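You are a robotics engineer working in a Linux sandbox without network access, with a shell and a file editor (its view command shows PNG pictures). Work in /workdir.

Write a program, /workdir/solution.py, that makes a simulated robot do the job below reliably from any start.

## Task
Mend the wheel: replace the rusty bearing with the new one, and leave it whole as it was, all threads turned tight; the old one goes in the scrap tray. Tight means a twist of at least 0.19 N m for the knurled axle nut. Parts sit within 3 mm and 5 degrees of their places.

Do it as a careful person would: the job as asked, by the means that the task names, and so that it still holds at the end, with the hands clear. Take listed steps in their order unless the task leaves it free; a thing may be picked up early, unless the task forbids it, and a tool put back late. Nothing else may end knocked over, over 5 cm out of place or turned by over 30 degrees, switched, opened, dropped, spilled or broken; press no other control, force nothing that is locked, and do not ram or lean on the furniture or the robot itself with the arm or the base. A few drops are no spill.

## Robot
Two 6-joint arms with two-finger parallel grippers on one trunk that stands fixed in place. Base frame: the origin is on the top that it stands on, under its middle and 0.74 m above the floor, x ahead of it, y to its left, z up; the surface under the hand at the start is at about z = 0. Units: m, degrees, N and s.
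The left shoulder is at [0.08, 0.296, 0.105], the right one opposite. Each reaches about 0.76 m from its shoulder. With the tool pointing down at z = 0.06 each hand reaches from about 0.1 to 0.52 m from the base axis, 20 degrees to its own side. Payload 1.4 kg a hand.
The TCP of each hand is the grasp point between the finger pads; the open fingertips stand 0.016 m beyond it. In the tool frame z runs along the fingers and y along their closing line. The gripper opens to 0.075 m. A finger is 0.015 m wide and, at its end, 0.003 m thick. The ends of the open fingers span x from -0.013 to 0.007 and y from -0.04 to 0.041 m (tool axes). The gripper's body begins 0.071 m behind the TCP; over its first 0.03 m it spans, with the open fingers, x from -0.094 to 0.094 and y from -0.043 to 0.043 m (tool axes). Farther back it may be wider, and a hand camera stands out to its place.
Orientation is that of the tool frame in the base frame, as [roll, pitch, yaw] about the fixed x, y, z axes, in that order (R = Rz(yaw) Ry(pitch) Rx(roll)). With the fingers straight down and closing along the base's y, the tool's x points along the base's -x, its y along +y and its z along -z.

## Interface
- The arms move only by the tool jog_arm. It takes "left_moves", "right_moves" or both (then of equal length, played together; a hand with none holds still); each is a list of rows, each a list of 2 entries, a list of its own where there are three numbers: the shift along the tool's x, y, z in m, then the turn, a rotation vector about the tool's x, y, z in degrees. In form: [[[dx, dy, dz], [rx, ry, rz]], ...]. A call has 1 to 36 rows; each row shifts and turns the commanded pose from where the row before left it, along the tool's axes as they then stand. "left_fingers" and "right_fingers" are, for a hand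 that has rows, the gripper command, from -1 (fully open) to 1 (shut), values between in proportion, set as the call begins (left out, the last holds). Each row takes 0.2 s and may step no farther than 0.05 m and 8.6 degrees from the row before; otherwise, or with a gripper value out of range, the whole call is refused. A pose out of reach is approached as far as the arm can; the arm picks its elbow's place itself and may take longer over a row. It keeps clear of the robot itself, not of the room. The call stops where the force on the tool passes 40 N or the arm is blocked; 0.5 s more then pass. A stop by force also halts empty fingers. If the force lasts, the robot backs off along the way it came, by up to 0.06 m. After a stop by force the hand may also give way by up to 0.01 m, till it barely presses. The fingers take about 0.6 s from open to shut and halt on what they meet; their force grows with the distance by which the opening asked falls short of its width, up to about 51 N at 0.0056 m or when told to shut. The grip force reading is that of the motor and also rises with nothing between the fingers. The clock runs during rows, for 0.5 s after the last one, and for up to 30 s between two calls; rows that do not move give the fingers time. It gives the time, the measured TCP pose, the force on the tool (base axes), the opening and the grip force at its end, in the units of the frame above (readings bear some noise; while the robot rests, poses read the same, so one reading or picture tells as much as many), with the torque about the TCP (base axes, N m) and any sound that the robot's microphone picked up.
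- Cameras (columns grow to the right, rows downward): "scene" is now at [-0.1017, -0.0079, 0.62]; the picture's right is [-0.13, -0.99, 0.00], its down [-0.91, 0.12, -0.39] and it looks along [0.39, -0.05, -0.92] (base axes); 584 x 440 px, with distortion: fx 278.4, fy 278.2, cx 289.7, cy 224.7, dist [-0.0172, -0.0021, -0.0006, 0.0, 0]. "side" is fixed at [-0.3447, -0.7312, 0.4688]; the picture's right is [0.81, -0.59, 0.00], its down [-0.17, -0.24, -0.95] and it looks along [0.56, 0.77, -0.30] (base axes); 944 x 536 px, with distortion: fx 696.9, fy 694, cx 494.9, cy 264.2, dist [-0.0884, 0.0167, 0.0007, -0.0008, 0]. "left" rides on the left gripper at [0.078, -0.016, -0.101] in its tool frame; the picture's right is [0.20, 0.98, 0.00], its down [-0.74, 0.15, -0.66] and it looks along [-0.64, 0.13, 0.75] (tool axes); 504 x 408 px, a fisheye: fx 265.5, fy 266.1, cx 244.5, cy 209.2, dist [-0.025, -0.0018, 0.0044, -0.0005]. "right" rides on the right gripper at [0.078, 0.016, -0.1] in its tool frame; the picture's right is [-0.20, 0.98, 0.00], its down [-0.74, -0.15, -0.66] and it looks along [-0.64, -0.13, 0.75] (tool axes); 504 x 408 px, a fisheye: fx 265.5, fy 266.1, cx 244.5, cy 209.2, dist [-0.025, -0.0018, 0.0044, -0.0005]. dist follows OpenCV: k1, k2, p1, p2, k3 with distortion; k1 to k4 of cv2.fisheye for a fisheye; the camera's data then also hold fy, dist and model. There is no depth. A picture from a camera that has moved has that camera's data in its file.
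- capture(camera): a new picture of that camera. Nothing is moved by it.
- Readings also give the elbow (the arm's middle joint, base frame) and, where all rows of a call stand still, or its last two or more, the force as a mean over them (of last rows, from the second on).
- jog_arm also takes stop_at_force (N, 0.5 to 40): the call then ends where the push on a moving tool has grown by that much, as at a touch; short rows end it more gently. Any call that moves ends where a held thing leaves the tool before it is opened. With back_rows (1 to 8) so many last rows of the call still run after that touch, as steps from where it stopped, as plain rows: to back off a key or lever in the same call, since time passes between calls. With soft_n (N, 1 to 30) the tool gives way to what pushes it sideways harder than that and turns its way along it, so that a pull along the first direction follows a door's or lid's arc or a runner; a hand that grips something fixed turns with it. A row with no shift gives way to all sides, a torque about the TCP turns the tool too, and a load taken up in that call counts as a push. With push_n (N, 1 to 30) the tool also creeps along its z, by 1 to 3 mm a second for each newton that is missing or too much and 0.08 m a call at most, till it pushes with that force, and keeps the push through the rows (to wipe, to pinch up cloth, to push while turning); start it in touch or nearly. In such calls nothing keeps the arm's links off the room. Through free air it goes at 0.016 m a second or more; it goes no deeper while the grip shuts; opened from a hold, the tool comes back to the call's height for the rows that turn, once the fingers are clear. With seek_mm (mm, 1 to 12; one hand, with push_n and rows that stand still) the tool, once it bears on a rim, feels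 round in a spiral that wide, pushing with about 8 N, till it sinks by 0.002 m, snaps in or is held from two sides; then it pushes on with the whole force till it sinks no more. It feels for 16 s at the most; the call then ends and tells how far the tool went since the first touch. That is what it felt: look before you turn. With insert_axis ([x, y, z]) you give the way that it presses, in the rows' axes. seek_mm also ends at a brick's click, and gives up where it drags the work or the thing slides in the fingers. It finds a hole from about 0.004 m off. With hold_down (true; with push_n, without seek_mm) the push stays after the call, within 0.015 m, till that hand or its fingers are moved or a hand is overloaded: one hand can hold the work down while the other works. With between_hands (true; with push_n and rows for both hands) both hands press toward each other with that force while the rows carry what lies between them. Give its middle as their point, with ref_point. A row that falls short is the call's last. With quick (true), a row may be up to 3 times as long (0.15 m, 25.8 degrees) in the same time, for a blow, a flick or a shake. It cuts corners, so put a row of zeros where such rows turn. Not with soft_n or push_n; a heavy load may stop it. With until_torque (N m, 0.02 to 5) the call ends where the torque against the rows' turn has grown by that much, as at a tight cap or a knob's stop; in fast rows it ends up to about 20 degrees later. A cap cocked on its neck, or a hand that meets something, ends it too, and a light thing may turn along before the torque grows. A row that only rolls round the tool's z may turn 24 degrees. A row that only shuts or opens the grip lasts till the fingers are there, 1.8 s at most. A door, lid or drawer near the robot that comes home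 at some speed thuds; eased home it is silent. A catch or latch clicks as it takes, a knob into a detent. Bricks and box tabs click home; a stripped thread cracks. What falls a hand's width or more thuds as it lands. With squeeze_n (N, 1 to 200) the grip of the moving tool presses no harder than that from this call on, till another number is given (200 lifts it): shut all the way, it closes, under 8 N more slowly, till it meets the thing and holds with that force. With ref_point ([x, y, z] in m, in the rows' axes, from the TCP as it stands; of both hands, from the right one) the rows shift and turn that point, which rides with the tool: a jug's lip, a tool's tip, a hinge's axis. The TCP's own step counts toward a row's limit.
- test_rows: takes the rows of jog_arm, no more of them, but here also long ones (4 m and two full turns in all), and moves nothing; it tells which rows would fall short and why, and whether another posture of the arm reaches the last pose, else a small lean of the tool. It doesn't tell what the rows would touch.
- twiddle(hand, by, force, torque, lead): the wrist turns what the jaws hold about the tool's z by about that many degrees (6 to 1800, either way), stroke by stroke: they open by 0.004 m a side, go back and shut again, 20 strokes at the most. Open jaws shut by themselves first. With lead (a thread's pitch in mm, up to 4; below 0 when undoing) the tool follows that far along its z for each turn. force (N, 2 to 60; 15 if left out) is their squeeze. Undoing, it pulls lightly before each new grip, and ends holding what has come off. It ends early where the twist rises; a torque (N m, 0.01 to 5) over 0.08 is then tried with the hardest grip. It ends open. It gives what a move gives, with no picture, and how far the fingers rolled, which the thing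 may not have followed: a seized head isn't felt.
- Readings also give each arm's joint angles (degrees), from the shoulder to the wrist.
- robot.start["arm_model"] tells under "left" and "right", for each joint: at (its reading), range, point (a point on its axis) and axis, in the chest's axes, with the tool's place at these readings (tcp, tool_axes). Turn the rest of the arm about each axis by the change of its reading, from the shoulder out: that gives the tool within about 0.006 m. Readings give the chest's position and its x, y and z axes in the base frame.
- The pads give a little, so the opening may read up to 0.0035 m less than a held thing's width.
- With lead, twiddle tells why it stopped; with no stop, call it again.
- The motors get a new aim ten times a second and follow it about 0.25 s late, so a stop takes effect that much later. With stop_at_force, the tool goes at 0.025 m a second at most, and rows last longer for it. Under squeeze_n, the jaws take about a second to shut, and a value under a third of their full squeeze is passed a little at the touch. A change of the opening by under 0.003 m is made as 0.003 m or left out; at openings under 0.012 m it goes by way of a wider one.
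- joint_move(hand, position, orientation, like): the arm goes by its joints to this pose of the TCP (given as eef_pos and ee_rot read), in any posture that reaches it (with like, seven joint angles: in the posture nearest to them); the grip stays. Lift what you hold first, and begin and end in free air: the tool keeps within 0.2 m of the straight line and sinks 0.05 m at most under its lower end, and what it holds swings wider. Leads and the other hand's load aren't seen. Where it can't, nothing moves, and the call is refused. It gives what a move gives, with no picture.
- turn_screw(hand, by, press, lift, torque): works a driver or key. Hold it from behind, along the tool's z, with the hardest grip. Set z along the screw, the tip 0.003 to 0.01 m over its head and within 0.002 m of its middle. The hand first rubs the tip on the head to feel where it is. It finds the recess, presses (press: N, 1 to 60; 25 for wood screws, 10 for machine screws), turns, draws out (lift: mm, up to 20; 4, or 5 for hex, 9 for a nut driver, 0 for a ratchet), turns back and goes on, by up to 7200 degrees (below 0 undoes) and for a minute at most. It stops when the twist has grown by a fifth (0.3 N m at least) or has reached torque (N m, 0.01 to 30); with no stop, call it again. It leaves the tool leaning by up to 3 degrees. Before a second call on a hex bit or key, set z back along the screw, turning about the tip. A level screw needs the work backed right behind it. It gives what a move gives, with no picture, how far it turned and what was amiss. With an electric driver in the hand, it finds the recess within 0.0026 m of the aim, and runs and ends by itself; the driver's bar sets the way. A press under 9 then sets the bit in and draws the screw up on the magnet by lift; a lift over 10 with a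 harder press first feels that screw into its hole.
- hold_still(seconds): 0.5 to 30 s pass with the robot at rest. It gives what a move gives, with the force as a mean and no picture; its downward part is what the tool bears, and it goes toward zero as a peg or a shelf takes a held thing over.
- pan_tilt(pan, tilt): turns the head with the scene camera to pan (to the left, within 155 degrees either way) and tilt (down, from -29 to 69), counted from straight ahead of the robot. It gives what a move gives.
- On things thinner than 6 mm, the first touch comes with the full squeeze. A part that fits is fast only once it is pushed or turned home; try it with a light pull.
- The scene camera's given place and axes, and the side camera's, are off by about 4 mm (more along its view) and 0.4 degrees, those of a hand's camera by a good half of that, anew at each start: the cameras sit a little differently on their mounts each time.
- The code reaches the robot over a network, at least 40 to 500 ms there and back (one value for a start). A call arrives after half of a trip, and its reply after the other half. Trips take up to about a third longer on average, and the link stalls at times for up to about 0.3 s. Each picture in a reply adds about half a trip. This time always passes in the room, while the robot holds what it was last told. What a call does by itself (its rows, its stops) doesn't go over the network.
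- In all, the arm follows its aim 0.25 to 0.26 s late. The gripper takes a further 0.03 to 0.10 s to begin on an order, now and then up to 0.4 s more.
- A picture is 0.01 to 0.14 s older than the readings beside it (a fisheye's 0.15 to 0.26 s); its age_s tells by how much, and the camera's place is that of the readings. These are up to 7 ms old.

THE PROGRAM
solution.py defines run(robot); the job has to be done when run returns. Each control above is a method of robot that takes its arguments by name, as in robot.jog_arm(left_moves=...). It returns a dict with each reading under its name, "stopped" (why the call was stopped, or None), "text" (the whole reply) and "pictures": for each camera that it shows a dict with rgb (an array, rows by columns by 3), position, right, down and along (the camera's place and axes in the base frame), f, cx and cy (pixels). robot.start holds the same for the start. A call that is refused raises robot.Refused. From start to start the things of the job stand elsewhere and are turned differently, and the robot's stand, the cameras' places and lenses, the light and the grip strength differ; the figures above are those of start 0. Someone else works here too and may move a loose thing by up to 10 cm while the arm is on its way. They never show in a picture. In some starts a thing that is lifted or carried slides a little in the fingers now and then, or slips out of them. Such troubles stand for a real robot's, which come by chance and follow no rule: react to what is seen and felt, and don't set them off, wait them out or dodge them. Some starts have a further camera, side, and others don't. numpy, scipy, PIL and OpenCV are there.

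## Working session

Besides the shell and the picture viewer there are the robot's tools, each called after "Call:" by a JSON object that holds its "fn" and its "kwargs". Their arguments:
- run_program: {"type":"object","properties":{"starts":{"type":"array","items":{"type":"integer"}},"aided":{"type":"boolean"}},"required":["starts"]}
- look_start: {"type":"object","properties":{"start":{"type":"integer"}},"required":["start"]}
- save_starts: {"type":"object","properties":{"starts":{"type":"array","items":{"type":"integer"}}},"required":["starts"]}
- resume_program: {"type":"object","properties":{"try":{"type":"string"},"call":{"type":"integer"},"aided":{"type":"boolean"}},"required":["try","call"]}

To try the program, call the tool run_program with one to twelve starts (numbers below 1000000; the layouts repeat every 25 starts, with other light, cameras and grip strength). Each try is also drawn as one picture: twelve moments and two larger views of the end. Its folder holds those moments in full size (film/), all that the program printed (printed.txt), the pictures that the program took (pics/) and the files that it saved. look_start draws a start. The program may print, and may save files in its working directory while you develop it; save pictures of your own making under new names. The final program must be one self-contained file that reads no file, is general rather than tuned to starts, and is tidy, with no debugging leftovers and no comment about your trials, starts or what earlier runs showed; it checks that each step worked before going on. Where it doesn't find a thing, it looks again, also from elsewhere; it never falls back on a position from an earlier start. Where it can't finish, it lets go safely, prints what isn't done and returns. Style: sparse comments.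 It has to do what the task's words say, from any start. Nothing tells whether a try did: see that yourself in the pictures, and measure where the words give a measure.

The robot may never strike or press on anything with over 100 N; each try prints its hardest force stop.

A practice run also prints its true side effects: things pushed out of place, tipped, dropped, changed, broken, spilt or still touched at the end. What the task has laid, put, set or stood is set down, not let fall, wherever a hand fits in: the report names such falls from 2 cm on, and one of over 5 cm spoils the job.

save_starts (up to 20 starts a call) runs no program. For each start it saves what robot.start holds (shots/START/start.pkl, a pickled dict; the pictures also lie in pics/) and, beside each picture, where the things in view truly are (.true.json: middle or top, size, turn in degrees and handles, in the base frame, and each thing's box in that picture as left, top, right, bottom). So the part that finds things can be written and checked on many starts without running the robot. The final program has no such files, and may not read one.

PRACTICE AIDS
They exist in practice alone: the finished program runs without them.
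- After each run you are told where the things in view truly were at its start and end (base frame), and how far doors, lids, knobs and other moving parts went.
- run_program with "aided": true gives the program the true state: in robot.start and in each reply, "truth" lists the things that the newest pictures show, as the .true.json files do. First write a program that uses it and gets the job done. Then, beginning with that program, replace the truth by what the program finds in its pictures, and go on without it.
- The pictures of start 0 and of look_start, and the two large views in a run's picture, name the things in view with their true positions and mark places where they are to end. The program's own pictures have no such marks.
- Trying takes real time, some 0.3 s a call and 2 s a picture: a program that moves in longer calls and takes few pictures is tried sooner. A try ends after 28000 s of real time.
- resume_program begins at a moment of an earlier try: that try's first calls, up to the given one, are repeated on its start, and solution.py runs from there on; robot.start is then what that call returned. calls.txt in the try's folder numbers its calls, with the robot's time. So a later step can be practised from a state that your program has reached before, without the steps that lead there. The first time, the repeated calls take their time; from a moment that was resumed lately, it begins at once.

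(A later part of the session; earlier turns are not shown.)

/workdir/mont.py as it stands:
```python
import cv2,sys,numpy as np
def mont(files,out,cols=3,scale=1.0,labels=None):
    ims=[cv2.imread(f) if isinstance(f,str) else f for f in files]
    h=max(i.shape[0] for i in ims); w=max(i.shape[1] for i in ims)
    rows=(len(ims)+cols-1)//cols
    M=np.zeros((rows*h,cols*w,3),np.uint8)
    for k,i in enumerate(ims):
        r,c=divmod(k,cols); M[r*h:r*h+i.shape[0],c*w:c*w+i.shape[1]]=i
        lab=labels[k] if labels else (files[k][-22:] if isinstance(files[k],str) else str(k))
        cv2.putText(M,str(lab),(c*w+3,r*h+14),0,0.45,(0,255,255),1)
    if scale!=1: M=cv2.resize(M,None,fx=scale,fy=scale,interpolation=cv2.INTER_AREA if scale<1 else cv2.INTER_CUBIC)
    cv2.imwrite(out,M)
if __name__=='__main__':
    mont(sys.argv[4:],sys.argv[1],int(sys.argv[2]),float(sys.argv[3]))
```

View /workdir/m.png

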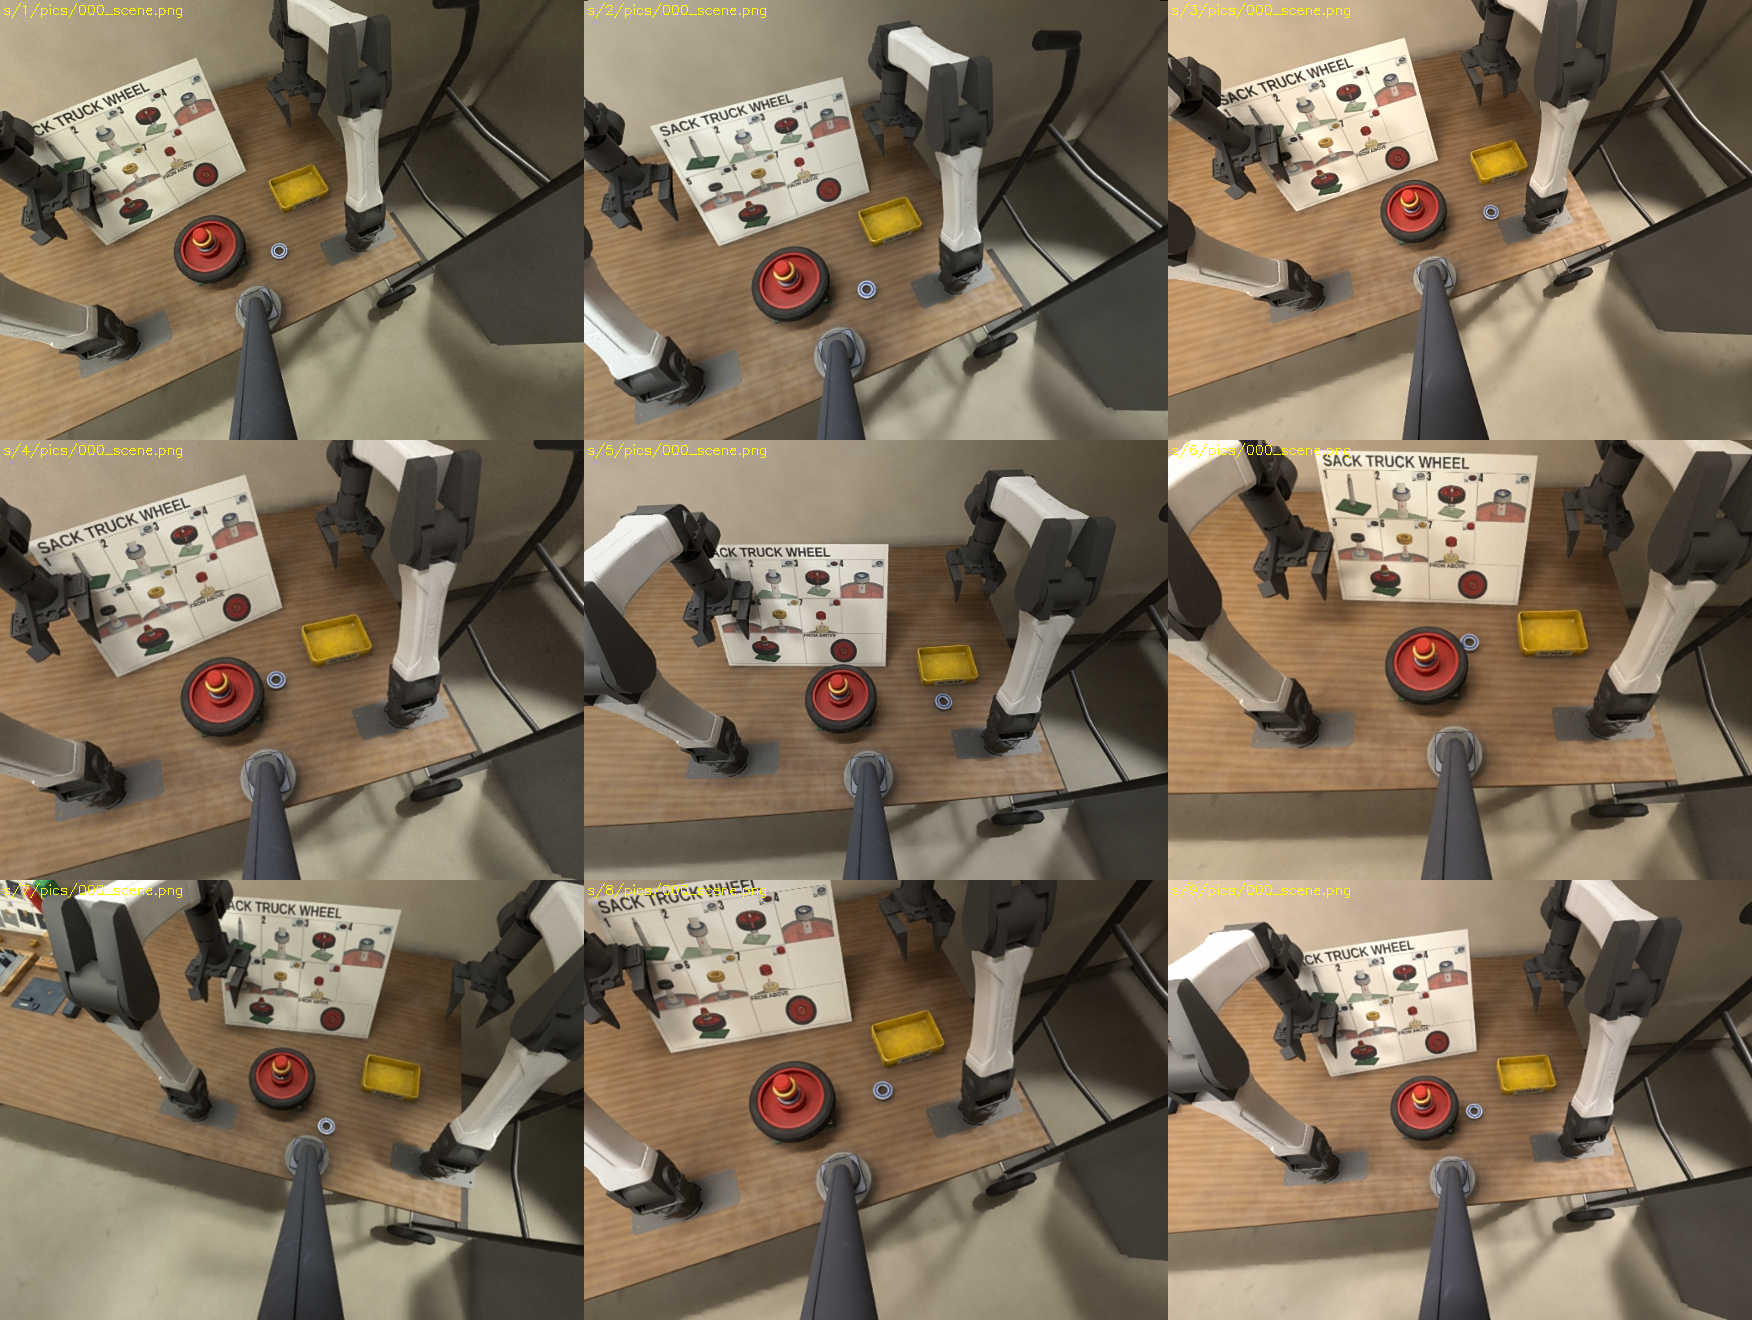

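```bash
cd /workdir; cat > lst.py <<'E'
import json,pickle,sys
for s in range(40):
    t=json.load(open(f'shots/{s}/pics/000_scene.true.json'))['things']
    d=pickle.load(open(f'shots/{s}/start.pkl','rb'))
    o=''
    for x in t:
        n=x['name']
        if n in('scrap tray inside','spacer collar','knurled axle nut','hub cap','deadbolt'): continue
        if n=='bearing' and x['centre'][2]>0.09: continue
        o+=f" | {n[:10]} {x.get('centre',x.get('top'))}"+(f" {x['yaw']}" if n=='leaflet' else '')
    print(s,len(d['pictures']),d['left_eef_pos'][:2],d['right_eef_pos'][:2],o)
E
python3 lst.py | tail -27
python3 - <<'E'
import cv2,json
from mont import mont
ims=[]
for s in range(12):
    t=json.load(open(f'shots/{s}/pics/000_side.true.json'))['things']
    im=cv2.imread(f'shots/{s}/pics/000_side.png')
    b=[o for o in t if o['name']=='sack truck wheel'][0].get('box')
    if not b: continue
    cx,cy=(b[0]+b[2])//2,(b[1]+b[3])//2
    ims.append(cv2.resize(im[max(cy-75,0):cy+75,max(cx-75,0):cx+75],None,fx=3,fy=3,interpolation=cv2.INTER_CUBIC))
mont(ims,'m.png',4)
E
```

```text
13 4 [0.3976, 0.2947] [0.3974, -0.2948]  | bearing [0.028, -0.146, 0.008] | sack truck [0.165, -0.05, 0.071] | scrap tray [0.26, -0.32, 0.018] | leaflet [0.437, 0.033, 0.133] -109.0 | bolt keep [0.315, 0.65, 0.012] | way bar (g [0.514, 0.713, 0.108] | electric c [0.519, 0.713, 0.159] | electric c [0.52, 0.713, 0.055] | door key [0.429, 0.735, 0.042]
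14 4 [0.3971, 0.2945] [0.387, -0.2201]  | bearing [0.11, -0.102, 0.008] | sack truck [0.165, 0.05, 0.071] | scrap tray [0.26, -0.22, 0.018] | leaflet [0.487, -0.048, 0.133] -89.0
15 4 [0.3985, 0.2935] [0.3983, -0.2937]  | bearing [0.133, -0.099, 0.008] | sack truck [0.165, 0.05, 0.071] | scrap tray [0.26, -0.22, 0.018] | leaflet [0.488, 0.015, 0.133] -90.0
16 4 [0.3049, 0.2944] [0.399, -0.2949]  | bearing [0.018, -0.125, 0.008] | sack truck [0.165, 0.05, 0.071] | leaflet [0.418, 0.129, 0.133] -86.0 | scrap tray [0.19, -0.098, 0.018]
17 4 [0.398, 0.2934] [0.3063, -0.2945]  | bearing [-0.003, -0.113, 0.008] | sack truck [0.165, -0.05, 0.071] | scrap tray [0.26, -0.32, 0.018] | leaflet [0.447, -0.079, 0.133] -85.0 | bolt keep [0.315, 0.65, 0.012] | way bar (g [0.514, 0.713, 0.108] | electric c [0.519, 0.713, 0.159] | electric c [0.52, 0.713, 0.055] | door key [0.429, 0.735, 0.042]
18 4 [0.2932, 0.3734] [0.397, -0.2937]  | bearing [0.004, -0.213, 0.008] | sack truck [0.165, 0.0, 0.071] | scrap tray [0.26, -0.27, 0.018] | leaflet [0.367, 0.088, 0.133] -91.0 | bolt keep [0.315, 0.7, 0.012] | door key [0.429, 0.785, 0.042]
19 4 [0.3063, 0.2947] [0.3977, -0.2948]  | bearing [0.116, -0.018, 0.008] | sack truck [0.165, 0.1, 0.071] | leaflet [0.396, 0.149, 0.133] -99.0 | scrap tray [0.26, -0.17, 0.018]
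20 4 [0.3062, 0.2941] [0.3981, -0.295]  | bearing [0.142, -0.122, 0.008] | sack truck [0.165, 0.05, 0.071] | scrap tray [0.26, -0.22, 0.018] | leaflet [0.46, 0.113, 0.133] -87.0
21 4 [0.3053, 0.2948] [0.3979, -0.2947]  | bearing [0.182, -0.126, 0.008] | sack truck [0.165, 0.0, 0.071] | scrap tray [0.26, -0.27, 0.018] | leaflet [0.446, 0.089, 0.133] -87.0 | bolt keep [0.315, 0.7, 0.012]
22 4 [0.3051, 0.2946] [0.3981, -0.2941]  | bearing [0.13, -0.129, 0.008] | sack truck [0.165, 0.1, 0.071] | leaflet [0.447, 0.159, 0.133] -98.0 | scrap tray [0.26, -0.17, 0.018]
23 4 [0.3981, 0.2936] [0.3067, -0.2948]  | bearing [0.065, -0.111, 0.008] | sack truck [0.165, 0.05, 0.071] | scrap tray [0.26, -0.22, 0.018] | leaflet [0.477, -0.072, 0.133] -90.0
24 4 [0.3058, 0.2943] [0.3982, -0.2938]  | bearing [0.133, -0.077, 0.008] | sack truck [0.165, 0.05, 0.071] | scrap tray [0.26, -0.22, 0.018] | leaflet [0.421, 0.12, 0.133] -96.0
25 4 [0.2988, 0.2436] [0.3976, -0.2942]  | bearing [0.041, -0.127, 0.008] | sack truck [0.165, 0.05, 0.071] | leaflet [0.397, 0.095, 0.133] -91.0 | scrap tray [0.26, -0.22, 0.018]
26 4 [0.3063, 0.2938] [0.398, -0.2936]  | bearing [0.114, -0.097, 0.008] | sack truck [0.165, 0.05, 0.071] | scrap tray [0.26, -0.22, 0.018] | leaflet [0.448, 0.114, 0.133] -80.0
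27 4 [0.3976, 0.2942] [0.3991, -0.2943]  | bearing [0.111, -0.098, 0.008] | sack truck [0.165, 0.05, 0.071] | scrap tray [0.26, -0.22, 0.018] | leaflet [0.466, 0.005, 0.133] -87.0
28 4 [0.3063, 0.2941] [0.3959, -0.2944]  | bearing [0.121, -0.193, 0.008] | sack truck [0.165, 0.0, 0.071] | scrap tray [0.26, -0.27, 0.018] | leaflet [0.413, 0.108, 0.133] -85.0 | bolt keep [0.315, 0.7, 0.012]
29 4 [0.3058, 0.2944] [0.3983, -0.294]  | bearing [0.198, -0.062, 0.008] | sack truck [0.165, 0.05, 0.071] | scrap tray [0.26, -0.22, 0.018] | leaflet [0.443, 0.101, 0.133] -77.0
30 4 [0.305, 0.2951] [0.3978, -0.2939]  | bearing [0.161, -0.194, 0.008] | sack truck [0.165, 0.05, 0.071] | leaflet [0.39, 0.139, 0.133] -95.0 | scrap tray [0.26, -0.22, 0.018]
31 4 [0.3049, 0.2947] [0.3978, -0.2945]  | bearing [0.245, -0.038, 0.008] | sack truck [0.165, 0.05, 0.071] | scrap tray [0.26, -0.22, 0.018] | leaflet [0.459, 0.046, 0.133] -94.0
32 4 [0.3064, 0.2943] [0.3977, -0.2944]  | bearing [0.09, -0.031, 0.008] | sack truck [0.165, 0.1, 0.071] | scrap tray [0.26, -0.17, 0.018] | leaflet [0.453, 0.123, 0.133] -83.0
33 4 [0.3973, 0.2936] [0.3982, -0.2945]  | bearing [0.158, -0.128, 0.008] | sack truck [0.165, 0.05, 0.071] | scrap tray [0.26, -0.22, 0.018] | leaflet [0.474, 0.081, 0.133] -96.0
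34 4 [0.3056, 0.2944] [0.3969, -0.2944]  | bearing [0.169, -0.07, 0.008] | sack truck [0.165, 0.05, 0.071] | scrap tray [0.26, -0.22, 0.018] | leaflet [0.436, 0.118, 0.133] -84.0
35 4 [0.3944, 0.2944] [0.3057, -0.2947]  | bearing [0.034, -0.109, 0.008] | sack truck [0.165, 0.05, 0.071] | scrap tray [0.26, -0.22, 0.018] | leaflet [0.465, -0.029, 0.133] -87.0
36 4 [0.3059, 0.2946] [0.3982, -0.2938]  | bearing [0.249, -0.055, 0.008] | sack truck [0.165, 0.05, 0.071] | scrap tray [0.26, -0.22, 0.018] | leaflet [0.429, 0.111, 0.133] -99.0
37 4 [0.3056, 0.2945] [0.3985, -0.2945]  | bearing [0.274, -0.05, 0.008] | sack truck [0.165, 0.1, 0.071] | leaflet [0.444, 0.143, 0.133] -88.0 | scrap tray [0.26, -0.17, 0.018]
38 4 [0.3977, 0.2947] [0.3973, -0.2946]  | bearing [0.028, -0.146, 0.008] | sack truck [0.165, -0.05, 0.071] | scrap tray [0.26, -0.32, 0.018] | leaflet [0.437, 0.033, 0.133] -109.0 | bolt keep [0.315, 0.65, 0.012] | way bar (g [0.514, 0.713, 0.108] | electric c [0.519, 0.713, 0.159] | electric c [0.52, 0.713, 0.055] | door key [0.429, 0.735, 0.042]
39 4 [0.397, 0.2944] [0.3868, -0.22]  | bearing [0.11, -0.102, 0.008] | sack truck [0.165, 0.05, 0.071] | scrap tray [0.26, -0.22, 0.018] | leaflet [0.487, -0.048, 0.133] -89.0
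```

View /workdir/m.png

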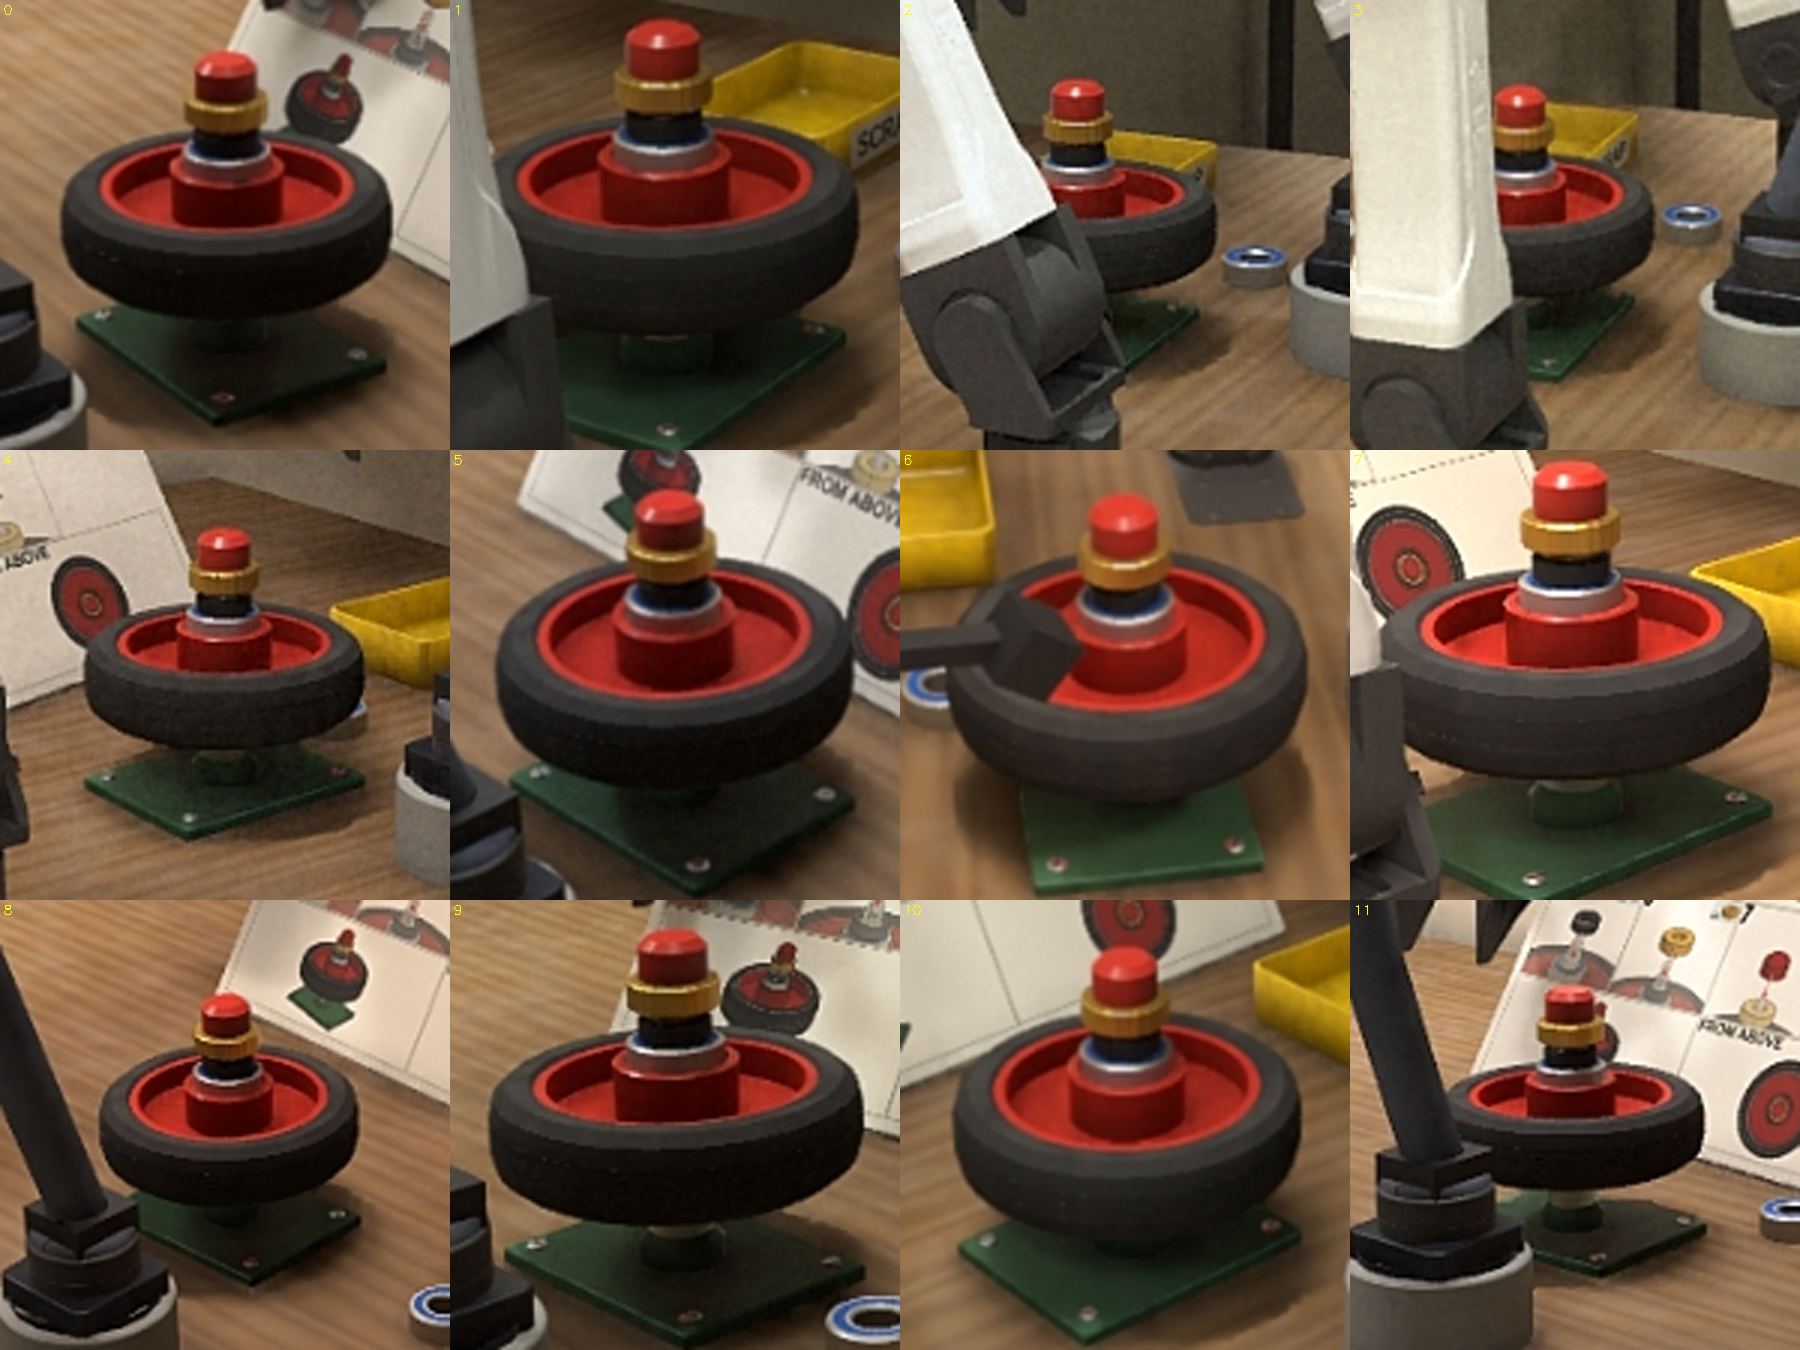

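```bash
cd /workdir; cat > solution.py <<'E'
import numpy as np, time, pickle
from scipy.spatial.transform import Rotation as Rot
def pose(r,h):
    return np.array(r[h+'_eef_pos']), Rot.from_euler('xyz',r[h+'_ee_rot'],degrees=True).as_matrix()
def run(robot):
    print([a for a in dir(robot) if not a.startswith('_')])
    print(robot.start.keys())
    print(robot.start.get('truth'))
    r=robot.jog_arm(right_moves=[[[0,0,-0.04],[0,0,0]]]*3)
    print(r['text']); print(r.keys(), r['pictures'].keys())
    for i in range(3):
        r=robot.jog_arm(right_moves=[[[0,0,0],[0,0,0]]])
        print(r['clock'],r['right_eef_pos'],r['right_ee_rot'],r['right_contact_force'],r['pictures'].keys())
    for i in range(6):
        r=robot.jog_arm(right_moves=[[[0.001,0,0],[0,0,0]]])
        print(r['clock'],r['right_eef_pos'],r['right_ee_rot'],r['right_contact_force'])
    r=robot.test_rows(right_moves=[[[0.2,0.3,0],[0,0,0]]])
    print(r)
    r=robot.joint_move(hand='right',position=[0.165,-0.02,0.22],orientation=[180,0,-110])
    print(r['text'])
    r=robot.capture(camera='right'); print(r['text']); print(r.get('truth'))
    r=robot.capture(camera='side')
    r=robot.capture(camera='scene')
    r=robot.joint_move(hand='right',position=[0.25,-0.02,0.26],orientation=[180,80,180])
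    print(r['text'])
    r=robot.capture(camera='right')
    r=robot.capture(camera='side')
E
```

```text
(no output)
```

Call:
{"fn": "run_program", "kwargs": {"starts": [0], "aided": true}}

```text
start 0: the program crashed; ended at 9 s after 12 calls; force stops 0; side effects: none; picture: runs/003_start0/film.png
truly, at the start (base frame, m): bearing middle [0.041, -0.127, 0.008], turned -161.0 degrees; sack truck wheel middle [0.165, 0.05, 0.071], turned -90.0 degrees; bearing middle [0.165, 0.05, 0.1], turned -90.0 degrees; spacer collar middle [0.165, 0.05, 0.113], turned -90.0 degrees; knurled axle nut middle [0.165, 0.05, 0.127], turned -90.0 degrees; hub cap middle [0.165, 0.05, 0.144], turned -90.0 degrees; scrap tray inside top [0.26, -0.22, 0.004], turned -90.0 degrees; leaflet middle [0.398, 0.096, 0.133], turned -91.0 degrees; scrap tray middle [0.26, -0.22, 0.018], turned -90.0 degrees; deadbolt middle [0.665, -0.01, 0.01], turned -11.0 degrees
truly, at the end (base frame, m): bearing middle [0.041, -0.127, 0.008], turned -161.0 degrees; sack truck wheel middle [0.165, 0.05, 0.071], turned -90.0 degrees; bearing middle [0.165, 0.05, 0.1], turned -90.0 degrees; spacer collar middle [0.165, 0.05, 0.113], turned -90.0 degrees; knurled axle nut middle [0.165, 0.05, 0.127], turned -90.0 degrees; hub cap middle [0.165, 0.05, 0.144], turned -90.0 degrees; scrap tray inside top [0.26, -0.22, 0.004], turned -90.0 degrees; leaflet middle [0.398, 0.096, 0.133], turned -91.0 degrees; scrap tray middle [0.26, -0.22, 0.018], turned -90.0 degrees; deadbolt middle [0.665, -0.01, 0.01], turned -11.0 degrees
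[])
4.2 [0.3964, -0.2937, 0.1509] [179.3, -0.2, -180.0] [-2.9, 1.0, -1.8]
5.0 [0.3958, -0.2936, 0.1511] [179.3, -0.3, -180.0] [-2.6, 0.2, -2.2]
5.8 [0.3958, -0.2941, 0.1512] [179.3, -0.3, 179.9] [0.2, -0.6, -0.8]
6.6 [0.3958, -0.2936, 0.151] [179.3, -0.2, -180.0] [4.4, -0.2, 2.0]
7.5 [0.3956, -0.2938, 0.1511] [179.3, -0.3, 179.9] [5.8, 0.2, 1.8]
8.3 [0.3956, -0.2938, 0.1511] [179.3, -0.3, 179.9] [5.8, 0.2, 1.9]
{'stopped': None, 'text': 'every row is in reach', 'every row is in reach': '', 'truth': [{'name': 'bearing', 'centre': [0.041, -0.127, 0.008], 'size': [0.042, 0.042, 0.016], 'yaw': -161.0, 'tilt': 0, 'foot_top_z': [0.0, 0.016]}, {'name': 'sack truck wheel', 'centre': [0.165, 0.05, 0.071], 'size': [0.16, 0.16, 0.056], 'yaw': -90.0, 'tilt': 0, 'foot_top_z': [0.043, 0.099]}, {'name': 'bearing', 'centre': [0.165, 0.05, 0.1], 'size': [0.042, 0.042, 0.016], 'yaw': -90.0, 'tilt': 0, 'foot_top_z': [0.092, 0.108]}, {'name': 'spacer collar', 'centre': [0.165, 0.05, 0.113], 'size': [0.032, 0.032, 0.01], 'yaw': -90.0, 'tilt': 0, 'foot_top_z': [0.108, 0.118]}, {'name': 'knurled axle nut', 'centre': [0.165, 0.05, 0.127], 'size': [0.04, 0.04, 0.016], 'yaw': -90.0, 'tilt': 0, 'foot_top_z': [0.119, 0.135]}, {'name': 'hub cap', 'centre': [0.165, 0.05, 0.144], 'size': [0.03, 0.03, 0.018], 'yaw': -90.0, 'tilt': 0, 'foot_top_z': [0.135, 0.153]}, {'name': 'scrap tray inside', 'top': [0.26, -0.22, 0.004], 'size': [0.132, 0.092], 'yaw': -90.0}, {'name': 'leaflet', 'centre': [0.398, 0.096, 0.133], 'size': [0.42, 0.193, 0.265], 'yaw': -91.0, 'tilt': 0, 'foot_top_z': [0.0, 0.265]}, {'name': 'scrap tray', 'centre': [0.26, -0.22, 0.018], 'size': [0.14, 0.1, 0.036], 'yaw': -90.0, 'tilt': 0, 'foot_top_z': [0.0, 0.036]}, {'name': 'deadbolt', 'centre': [0.665, -0.01, 0.01], 'size': [0.124, 0.03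, 0.019], 'yaw': -11.0, 'tilt': 0, 'foot_top_z': [0.0, 0.019]}], 'pictures': {}}
Traceback (most recent call last):
  File "solution.py", line 19, in run
    r=robot.joint_move(hand='right',position=[0.165,-0.02,0.22],orientation=[180,0,-110])
Refused: it found no way there; nothing moved
```

```bash
cd /workdir; ls -R runs/003_start0 | head -60; cat runs/003_start0/calls.txt; cut -c1-600 runs/003_start0/printed.txt | head -60
```

```text
runs/003_start0:
calls.txt
film
film.png
pics
printed.txt
solution.py

runs/003_start0/film:
00_0s.png
01_0s.png
02_0s.png
03_6s.png
04_6s.png
05_6s.png
06_6s.png
07_6s.png
08_6s.png
09_9s.png
10_9s.png
11_9s.png

runs/003_start0/pics:
000_left.json
000_left.png
000_right.json
000_right.png
000_scene.json
000_scene.png
000_side.json
000_side.png
1 0.8 s jog_arm
2 1.6 s jog_arm
3 2.5 s jog_arm
4 3.3 s jog_arm
5 4.2 s jog_arm
6 5.0 s jog_arm
7 5.8 s jog_arm
8 6.6 s jog_arm
9 7.5 s jog_arm
10 8.3 s jog_arm
11 8.4 s test_rows
['Refused', 'start']
dict_keys(['stopped', 'text', 'clock', 'left_eef_pos', 'left_ee_rot', 'left_contact_force', 'left_moment', 'left_finger_gap', 'left_grasp_force', 'left_joint angles', 'left_elbow', 'right_eef_pos', 'right_ee_rot', 'right_contact_force', 'right_moment', 'right_finger_gap', 'right_grasp_force', 'right_joint angles', 'right_elbow', 'chest position', 'chest axes', 'head pan, tilt', 'truth', 'pictures', 'arm_model'])
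[{'name': 'bearing', 'centre': [0.041, -0.127, 0.008], 'size': [0.042, 0.042, 0.016], 'yaw': -161.0, 'tilt': 0, 'foot_top_z': [0.0, 0.016]}, {'name': 'sack truck wheel', 'centre': [0.165, 0.05, 0.071], 'size': [0.16, 0.16, 0.056], 'yaw': -90.0, 'tilt': 0, 'foot_top_z': [0.043, 0.099]}, {'name': 'bearing', 'centre': [0.165, 0.05, 0.1], 'size': [0.042, 0.042, 0.016], 'yaw': -90.0, 'tilt': 0, 'foot_top_z': [0.092, 0.108]}, {'name': 'spacer collar', 'centre': [0.165, 0.05, 0.113], 'size': [0.032, 0.032, 0.01], 'yaw': -90.0, 'tilt': 0, 'foot_top_z': [0.108, 0.118]}, {'name': 'knurled axle nut', 'ce
clock: 0.8
left_eef_pos: [0.299, 0.2434, 0.1307]
left_ee_rot: [-179.4, 0.0, 180.0]
left_contact_force: [0.6, -0.2, -0.2]
left_moment: [-0.01, -0.01, -0.01]
left_finger_gap: 0.0749
left_grasp_force: 0.1
left_joint angles: [11.0, 3.4, 0.0, 99.8, 76.7, 89.4, 11.0]
left_elbow: [0.095, 0.2931, 0.3688]
right_eef_pos: [0.4002, -0.2938, 0.15]
right_ee_rot: [179.3, 0.8, 179.9]
right_contact_force: [-3.8, 1.0, -2.5]
right_moment: [0.03, -0.06, 0.01]
right_finger_gap: 0.0749
right_grasp_force: 0.0
right_joint angles: [0.6, 25.4, 0.0, 67.6, 86.2, 89.3, 0.7]
right_elbow: [0.1929, -0.2991, 0.344]
right hand out of reach, approached as far as the arm can: row 1 (row 1: joint 4 at its end (1 is at the shoulder); short by 0.011 m and 0.0 degrees)
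right joints allow a turn about the tool's z of: [120.0, -120.0]
chest position: [0.0001, 0.0001, 0.105]
chest axes: [[1.0, 0.0, 0.0], [0.0, 1.0, 0.0], [0.0, 0.0, 1.0]]
head pan, tilt: [-7.7, 66.8]
dict_keys(['stopped', 'text', 'clock', 'left_eef_pos', 'left_ee_rot', 'left_contact_force', 'left_moment', 'left_finger_gap', 'left_grasp_force', 'left_joint angles', 'left_elbow', 'right_eef_pos', 'right_ee_rot', 'right_contact_force', 'right_moment', 'right_finger_gap', 'right_grasp_force', 'right_joint angles', 'right_elbow', 'right hand out of reach, approached as far as the arm can', "right joints allow a turn about the tool's z of", 'chest position', 'chest axes', 'head pan, tilt', 'truth', 'pictures']) dict_keys([])
1.6 [0.3963, -0.2937, 0.1507] [179.3, -0.2, -180.0] [-5.8, 0.0, -3.7] dict_keys([])
2.5 [0.3963, -0.2937, 0.1508] [179.3, -0.2, -180.0] [-6.1, -0.5, -3.7] dict_keys([])
3.3 [0.3963, -0.2937, 0.1508] [179.3, -0.2, -180.0] [-5.8, 0.0, -3.6] dict_keys([])
4.2 [0.3964, -0.2937, 0.1509] [179.3, -0.2, -180.0] [-2.9, 1.0, -1.8]
5.0 [0.3958, -0.2936, 0.1511] [179.3, -0.3, -180.0] [-2.6, 0.2, -2.2]
5.8 [0.3958, -0.2941, 0.1512] [179.3, -0.3, 179.9] [0.2, -0.6, -0.8]
6.6 [0.3958, -0.2936, 0.151] [179.3, -0.2, -180.0] [4.4, -0.2, 2.0]
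7.5 [0.3956, -0.2938, 0.1511] [179.3, -0.3, 179.9] [5.8, 0.2, 1.8]
8.3 [0.3956, -0.2938, 0.1511] [179.3, -0.3, 179.9] [5.8, 0.2, 1.9]
{'stopped': None, 'text': 'every row is in reach', 'every row is in reach': '', 'truth': [{'name': 'bearing', 'centre': [0.041, -0.127, 0.008], 'size': [0.042, 0.042, 0.016], 'yaw': -161.0, 'tilt': 0, 'foot_top_z': [0.0, 0.016]}, {'name': 'sack truck wheel', 'centre': [0.165, 0.05, 0.071], 'size': [0.16, 0.16, 0.056], 'yaw': -90.0, 'tilt': 0, 'foot_top_z': [0.043, 0.099]}, {'name': 'bearing', 'centre': [0.165, 0.05, 0.1], 'size': [0.042, 0.042, 0.016], 'yaw': -90.0, 'tilt': 0, 'foot_top_z': [0.092, 0.108]}, {'name': 'spacer collar', 'centre': [0.165, 0.05, 0.113], 'size': [0.032, 0.032, 0.01],
Traceback (most recent call last):
  File "solution.py", line 19, in run
    r=robot.joint_move(hand='right',position=[0.165,-0.02,0.22],orientation=[180,0,-110])
Refused: it found no way there; nothing moved
```

View /workdir/runs/003_start0/film.png

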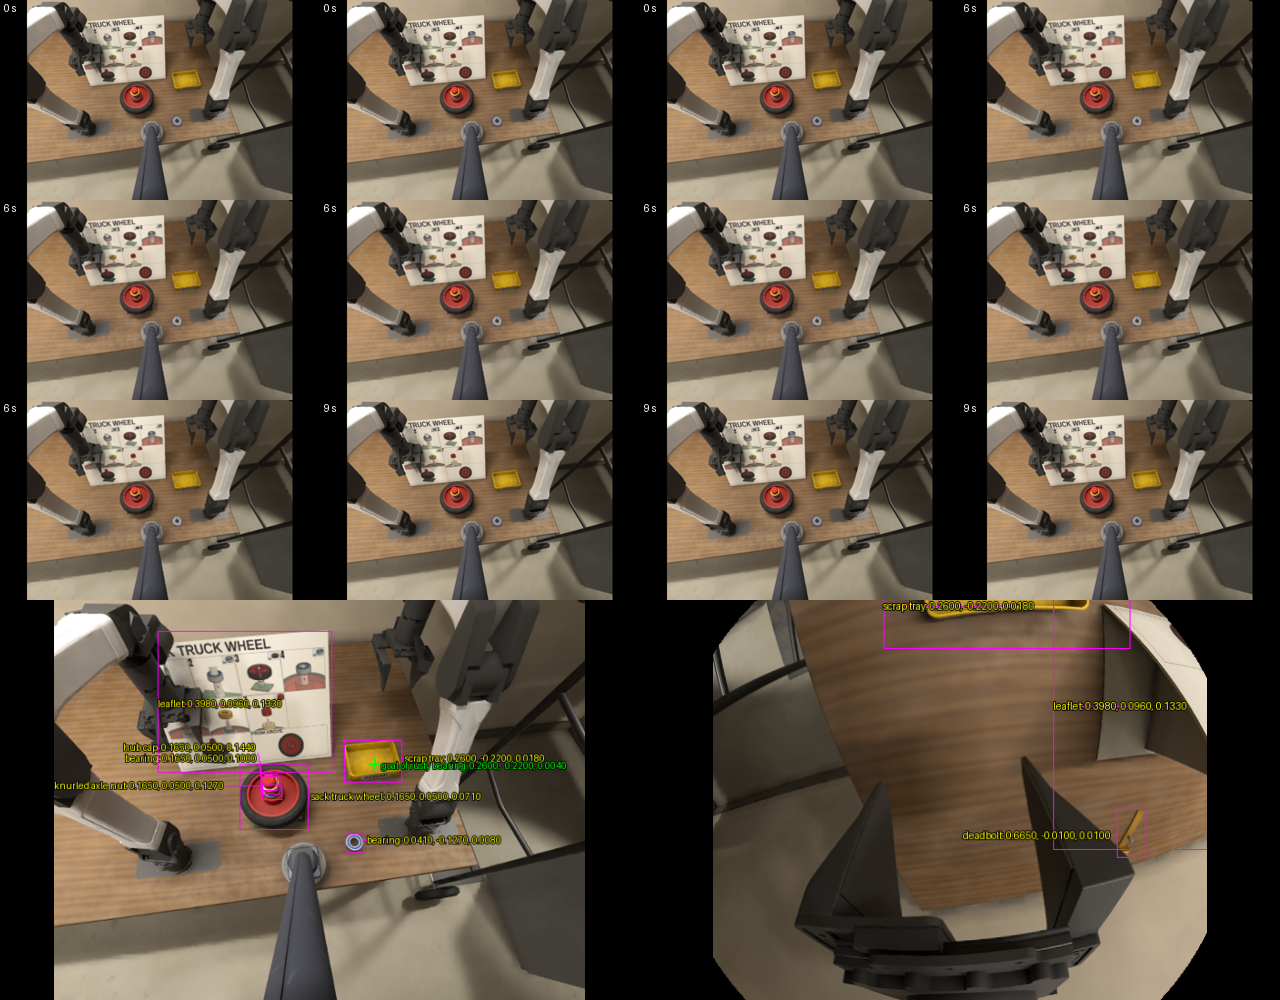

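```bash
cd /workdir; cat > kin.py <<'E'
import numpy as np
from scipy.spatial.transform import Rotation as Rot

def rotv(v):
    return Rot.from_rotvec(v).as_matrix()

def logr(R):
    return Rot.from_matrix(R).as_rotvec()

class Chain:
    def __init__(self, model, chest):
        self.idx = [i for i, a in enumerate(model['axis']) if np.linalg.norm(a) > 0.5]
        self.at = np.radians(np.array(model['at'])[self.idx])
        self.lim = np.radians(np.array(model['range'])[self.idx])
        self.pt = np.array(model['point'])[self.idx] + chest
        ax = np.array(model['axis'])[self.idx]
        self.ax = ax / np.linalg.norm(ax, axis=1)[:, None]
        self.tcp = np.array(model['tcp']) + chest
        self.R0 = Rot.from_matrix(np.array(model['tool_axes']).T).as_matrix()
        self.K = [np.cross(np.eye(3), a) for a in self.ax]

    def fk(self, q):
        R, t, pts, axs = np.eye(3), np.zeros(3), [], []
        for p, a, K, d in zip(self.pt, self.ax, self.K, q - self.at):
            pts.append(R @ p + t)
            axs.append(R @ a)
            S = np.eye(3) + np.sin(d) * K + (1 - np.cos(d)) * K @ K
            t = t + R @ (p - S @ p)
            R = R @ S
        p = R @ self.tcp + t
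        pts, axs = np.array(pts), np.array(axs)
        return p, R @ self.R0, np.vstack([np.cross(axs, p - pts).T, axs.T]), pts

    def ik(self, p, R, q=None, margin=0.0):
        if q is None:
            d = p - self.pt[0]
            q = np.radians([0, 10, 105, 55, 90, 0])
            q[0] = np.arctan2(d[1], d[0]) * self.ax[0][2]
        lo, hi = self.lim[:, 0] + np.radians(margin), self.lim[:, 1] - np.radians(margin)
        for _ in range(60):
            pp, RR, J, _ = self.fk(q)
            e = np.r_[p - pp, 0.2 * logr(R @ RR.T)]
            if np.linalg.norm(e) < 1e-4:
                break
            J = J * np.array([1, 1, 1, .2, .2, .2])[:, None]
            dq = np.linalg.solve(J.T @ J + 1e-4 * np.eye(6), J.T @ e)
            q = np.clip(q + dq * min(1, 0.4 / max(np.abs(dq).max(), 1e-9)), lo, hi)
        return q, np.linalg.norm(e)

def tool(yaw, tilt=0.0):
    """yaw: heading of the tool's -x; tilt > 0 swings the fingers toward that heading."""
    return Rot.from_euler('ZY', [yaw, 180 - tilt], degrees=True).as_matrix()
E
python3 - <<'E'
import pickle
from kin import *
d=pickle.load(open('shots/0/start.pkl','rb'))
C={h:Chain(d['arm_model'][h],np.array(d['chest position'])) for h in('left','right')}
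print(np.round(tool(0,0),2), np.round(tool(0,30),2))
print(C['left'].R0)
for wy in (-0.05,0,0.05,0.1):
  for h in C:
    c=C[h]; dd=np.array([0.165,wy])-c.pt[0][:2]; az=np.degrees(np.arctan2(dd[1],dd[0]))
    s=f'{wy} {h} r={np.linalg.norm(dd):.3f} az={az:.0f}: '
    for tilt,dy in((0,0),(0,45),(0,-45),(0,90),(0,-90),(10,0),(20,0),(30,0),(45,0),(60,0),(90,0),(-20,0)):
        zs=[z for z in np.arange(0.02,0.35,0.005) if c.ik(np.array([0.165,wy,z]),tool(az+dy,tilt),margin=1)[1]<1e-3]
        s+=f' [t{tilt} y{dy}: '+(f'{min(zs):.3f}-{max(zs):.3f}]' if zs else 'none]')
    print(s)
E
```

```text
[[-1.  0.  0.]
 [ 0.  1.  0.]
 [-0.  0. -1.]] [[-0.87  0.    0.5 ]
 [ 0.    1.    0.  ]
 [-0.5   0.   -0.87]]
[[-9.99999675e-01  8.00451291e-04  9.60754501e-05]
 [ 7.99471362e-04  9.99951664e-01 -9.79956625e-03]
 [-1.03914882e-04 -9.79948626e-03 -9.99951978e-01]]
-0.05 left r=0.365 az=-73:  [t0 y0: 0.020-0.135] [t0 y45: 0.020-0.140] [t0 y-45: 0.020-0.140] [t0 y90: 0.020-0.155] [t0 y-90: 0.020-0.155] [t10 y0: 0.020-0.190] [t20 y0: 0.020-0.240] [t30 y0: 0.020-0.290] [t45 y0: 0.020-0.345] [t60 y0: 0.020-0.345] [t90 y0: 0.085-0.345] [t-20 y0: none]
-0.05 right r=0.271 az=67:  [t0 y0: 0.020-0.170] [t0 y45: 0.020-0.170] [t0 y-45: 0.020-0.170] [t0 y90: 0.020-0.175] [t0 y-90: 0.020-0.175] [t10 y0: 0.020-0.210] [t20 y0: 0.020-0.255] [t30 y0: 0.020-0.300] [t45 y0: 0.020-0.345] [t60 y0: 0.020-0.345] [t90 y0: 0.150-0.345] [t-20 y0: 0.020-0.085]
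0 left r=0.318 az=-71:  [t0 y0: 0.020-0.155] [t0 y45: 0.020-0.160] [t0 y-45: 0.020-0.160] [t0 y90: 0.020-0.170] [t0 y-90: 0.020-0.170] [t10 y0: 0.020-0.205] [t20 y0: 0.020-0.250] [t30 y0: 0.020-0.300] [t45 y0: 0.020-0.345] [t60 y0: 0.020-0.345] [t90 y0: 0.130-0.345] [t-20 y0: 0.020-0.050]
0 right r=0.318 az=71:  [t0 y0: 0.020-0.155] [t0 y45: 0.020-0.160] [t0 y-45: 0.020-0.160] [t0 y90: 0.020-0.170] [t0 y-90: 0.020-0.170] [t10 y0: 0.020-0.205] [t20 y0: 0.020-0.250] [t30 y0: 0.020-0.300] [t45 y0: 0.020-0.345] [t60 y0: 0.020-0.345] [t90 y0: 0.130-0.345] [t-20 y0: 0.020-0.050]
0.05 left r=0.271 az=-67:  [t0 y0: 0.020-0.170] [t0 y45: 0.020-0.170] [t0 y-45: 0.020-0.170] [t0 y90: 0.020-0.175] [t0 y-90: 0.020-0.175] [t10 y0: 0.020-0.210] [t20 y0: 0.020-0.255] [t30 y0: 0.020-0.300] [t45 y0: 0.020-0.345] [t60 y0: 0.020-0.345] [t90 y0: 0.150-0.345] [t-20 y0: 0.020-0.085]
0.05 right r=0.365 az=73:  [t0 y0: 0.020-0.135] [t0 y45: 0.020-0.140] [t0 y-45: 0.020-0.140] [t0 y90: 0.020-0.155] [t0 y-90: 0.020-0.155] [t10 y0: 0.020-0.190] [t20 y0: 0.020-0.240] [t30 y0: 0.020-0.290] [t45 y0: 0.020-0.345] [t60 y0: 0.020-0.345] [t90 y0: 0.085-0.345] [t-20 y0: none]
0.1 left r=0.226 az=-62:  [t0 y0: 0.020-0.175] [t0 y45: 0.020-0.175] [t0 y-45: 0.020-0.175] [t0 y90: 0.020-0.170] [t0 y-90: 0.020-0.170] [t10 y0: 0.020-0.210] [t20 y0: 0.020-0.250] [t30 y0: 0.020-0.295] [t45 y0: 0.020-0.345] [t60 y0: 0.035-0.345] [t90 y0: 0.180-0.345] [t-20 y0: 0.020-0.105]
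0.1 right r=0.413 az=75:  [t0 y0: 0.020-0.095] [t0 y45: 0.020-0.105] [t0 y-45: 0.020-0.105] [t0 y90: 0.020-0.130] [t0 y-90: 0.020-0.130] [t10 y0: 0.020-0.160] [t20 y0: 0.020-0.220] [t30 y0: 0.020-0.270] [t45 y0: 0.020-0.345] [t60 y0: 0.020-0.345] [t90 y0: 0.075-0.345] [t-20 y0: none]
```

```bash
cd /workdir; cat > devlib.py <<'E'

import pickle, time
np.set_printoptions(precision=4, suppress=True, linewidth=200)

def rpy(a):
    return Rot.from_euler('xyz', a, degrees=True).as_matrix()

class Arm:
    def __init__(self, robot, name, model):
        self.robot, self.name = robot, name
        self.chain = Chain(model, np.array([0, 0, 0.105]))
        self.read(robot.start)
        self.cp, self.cR = self.p.copy(), self.R.copy()
        self.base = self.chain.pt[0]

    def read(self, r):
        n = self.name
        self.r = r
        self.p, self.R = np.array(r[n + '_eef_pos']), rpy(r[n + '_ee_rot'])
        self.F, self.M = np.array(r[n + '_contact_force']), np.array(r[n + '_moment'])
        self.gap, self.grip = r[n + '_finger_gap'], r[n + '_grasp_force']
        self.q = np.radians(np.array(r[n + '_joint angles'])[self.chain.idx])
        return r

    def az(self, p):
        return np.degrees(np.arctan2(p[1] - self.base[1], p[0] - self.base[0]))

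    def rows_to(self, poses):
        rows = []
        for p, R in poses:
            rows.append([(self.cR.T @ (p - self.cp)).tolist(), np.degrees(logr(self.cR.T @ R)).tolist()])
            self.cp, self.cR = p.copy(), R.copy()
        return rows

    def line(self, p, R, step=0.04, turn=7.0):
        w = logr(self.cR.T @ R)
        n = max(1, int(np.ceil(max(np.linalg.norm(p - self.cp) / step, np.degrees(np.linalg.norm(w)) / turn))))
        return [(self.cp + (p - self.cp) * k / n, self.cR @ rotv(w * k / n)) for k in range(1, n + 1)]

    def jog(self, rows, fingers=None, **kw):
        if fingers is not None:
            kw[self.name + '_fingers'] = fingers
        for i in range(0, len(rows), 36):
            r = self.read(self.robot.jog_arm(**{self.name + '_moves': rows[i:i + 36]}, **kw))
        return r

    def go(self, p, R=None, step=0.04, rest=0, **kw):
        R = self.cR if R is None else R
        rows = self.rows_to(self.line(np.array(p, float), R, step)) + [[[0, 0, 0], [0, 0, 0]]] * rest
        return self.jog(rows, **kw)

    def show(self, tag=''):
        r = self.r
        extra = [l for l in r['text'].split('\n') if not l.startswith(('left_', 'right_', 'chest', 'head', 'clock')) and 'allow a turn' not in l]
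        print(f"{tag} t={r['clock']} p={self.p*1000} e={np.round((self.p-self.cp)*1000,1)} eR={np.round(np.degrees(logr(self.R@self.cR.T)),1)} F={self.F} M={self.M} gap={self.gap} g={self.grip}", r['stopped'] or '', *extra)

def truth(r):
    return '; '.join(f"{o['name'][:8]} {o['centre']} t{o['tilt']} y{o['yaw']}" for o in r.get('truth', []) if any(k in o['name'] for k in ('bearing', 'wheel', 'collar', 'nut', 'cap')))

MODEL = __MODEL__
E
cat > mk.py <<'E'
import sys,pickle
d=pickle.load(open('shots/0/start.pkl','rb'))
src=open('kin.py').read()+open('devlib.py').read().replace('__MODEL__',repr(d['arm_model']))+open(sys.argv[1]).read()
open('solution.py','w').write(src)
E
cat > e2.py <<'E'
def run(robot):
    L=Arm(robot,'left',MODEL['left']); Rr=Arm(robot,'right',MODEL['right'])
    W=np.array([0.165,0.05,0])
    L.go([0.25,0.26,0.16],tool(-10,10)); L.show()
    az=L.az(W)
    L.go([0.2,0.2,0.2],tool(az,20)); L.show()
    L.go([0.165,0.05,0.2],tool(az,20)); L.show()
    robot.capture(camera='left')
    for i in range(3):
        L.go(L.cp); L.show('still')
    for d in ([1,0,0],[0,1,0],[0,0,1]):
        for s in [1]*6+[-1]*8:
            L.go(L.cp+np.array(d)*s*0.001); L.show(str(d)+str(s))
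    L.go([0.165,0.05,0.175],tool(az,3)); L.show()
    robot.capture(camera='left')
    Rr.go([0.3,-0.3,0.16],tool(20,20)); Rr.show()
    Rr.go([0.3,-0.12,0.16],tool(80,45)); Rr.show()
    Rr.go([0.28,-0.1,0.2],tool(100,50)); Rr.show()
    robot.capture(camera='right')
    robot.capture(camera='side')
    robot.capture(camera='scene')
    L.go([0.165,0.09,0.175],tool(az,3)); L.show()
    L.go([0.165,0.09,0.175],tool(az+90,0)); L.show()
    robot.capture(camera='left')
    robot.capture(camera='side')
    robot.capture(camera='scene')
E
python3 mk.py e2.py
```

```text
(no output)
```

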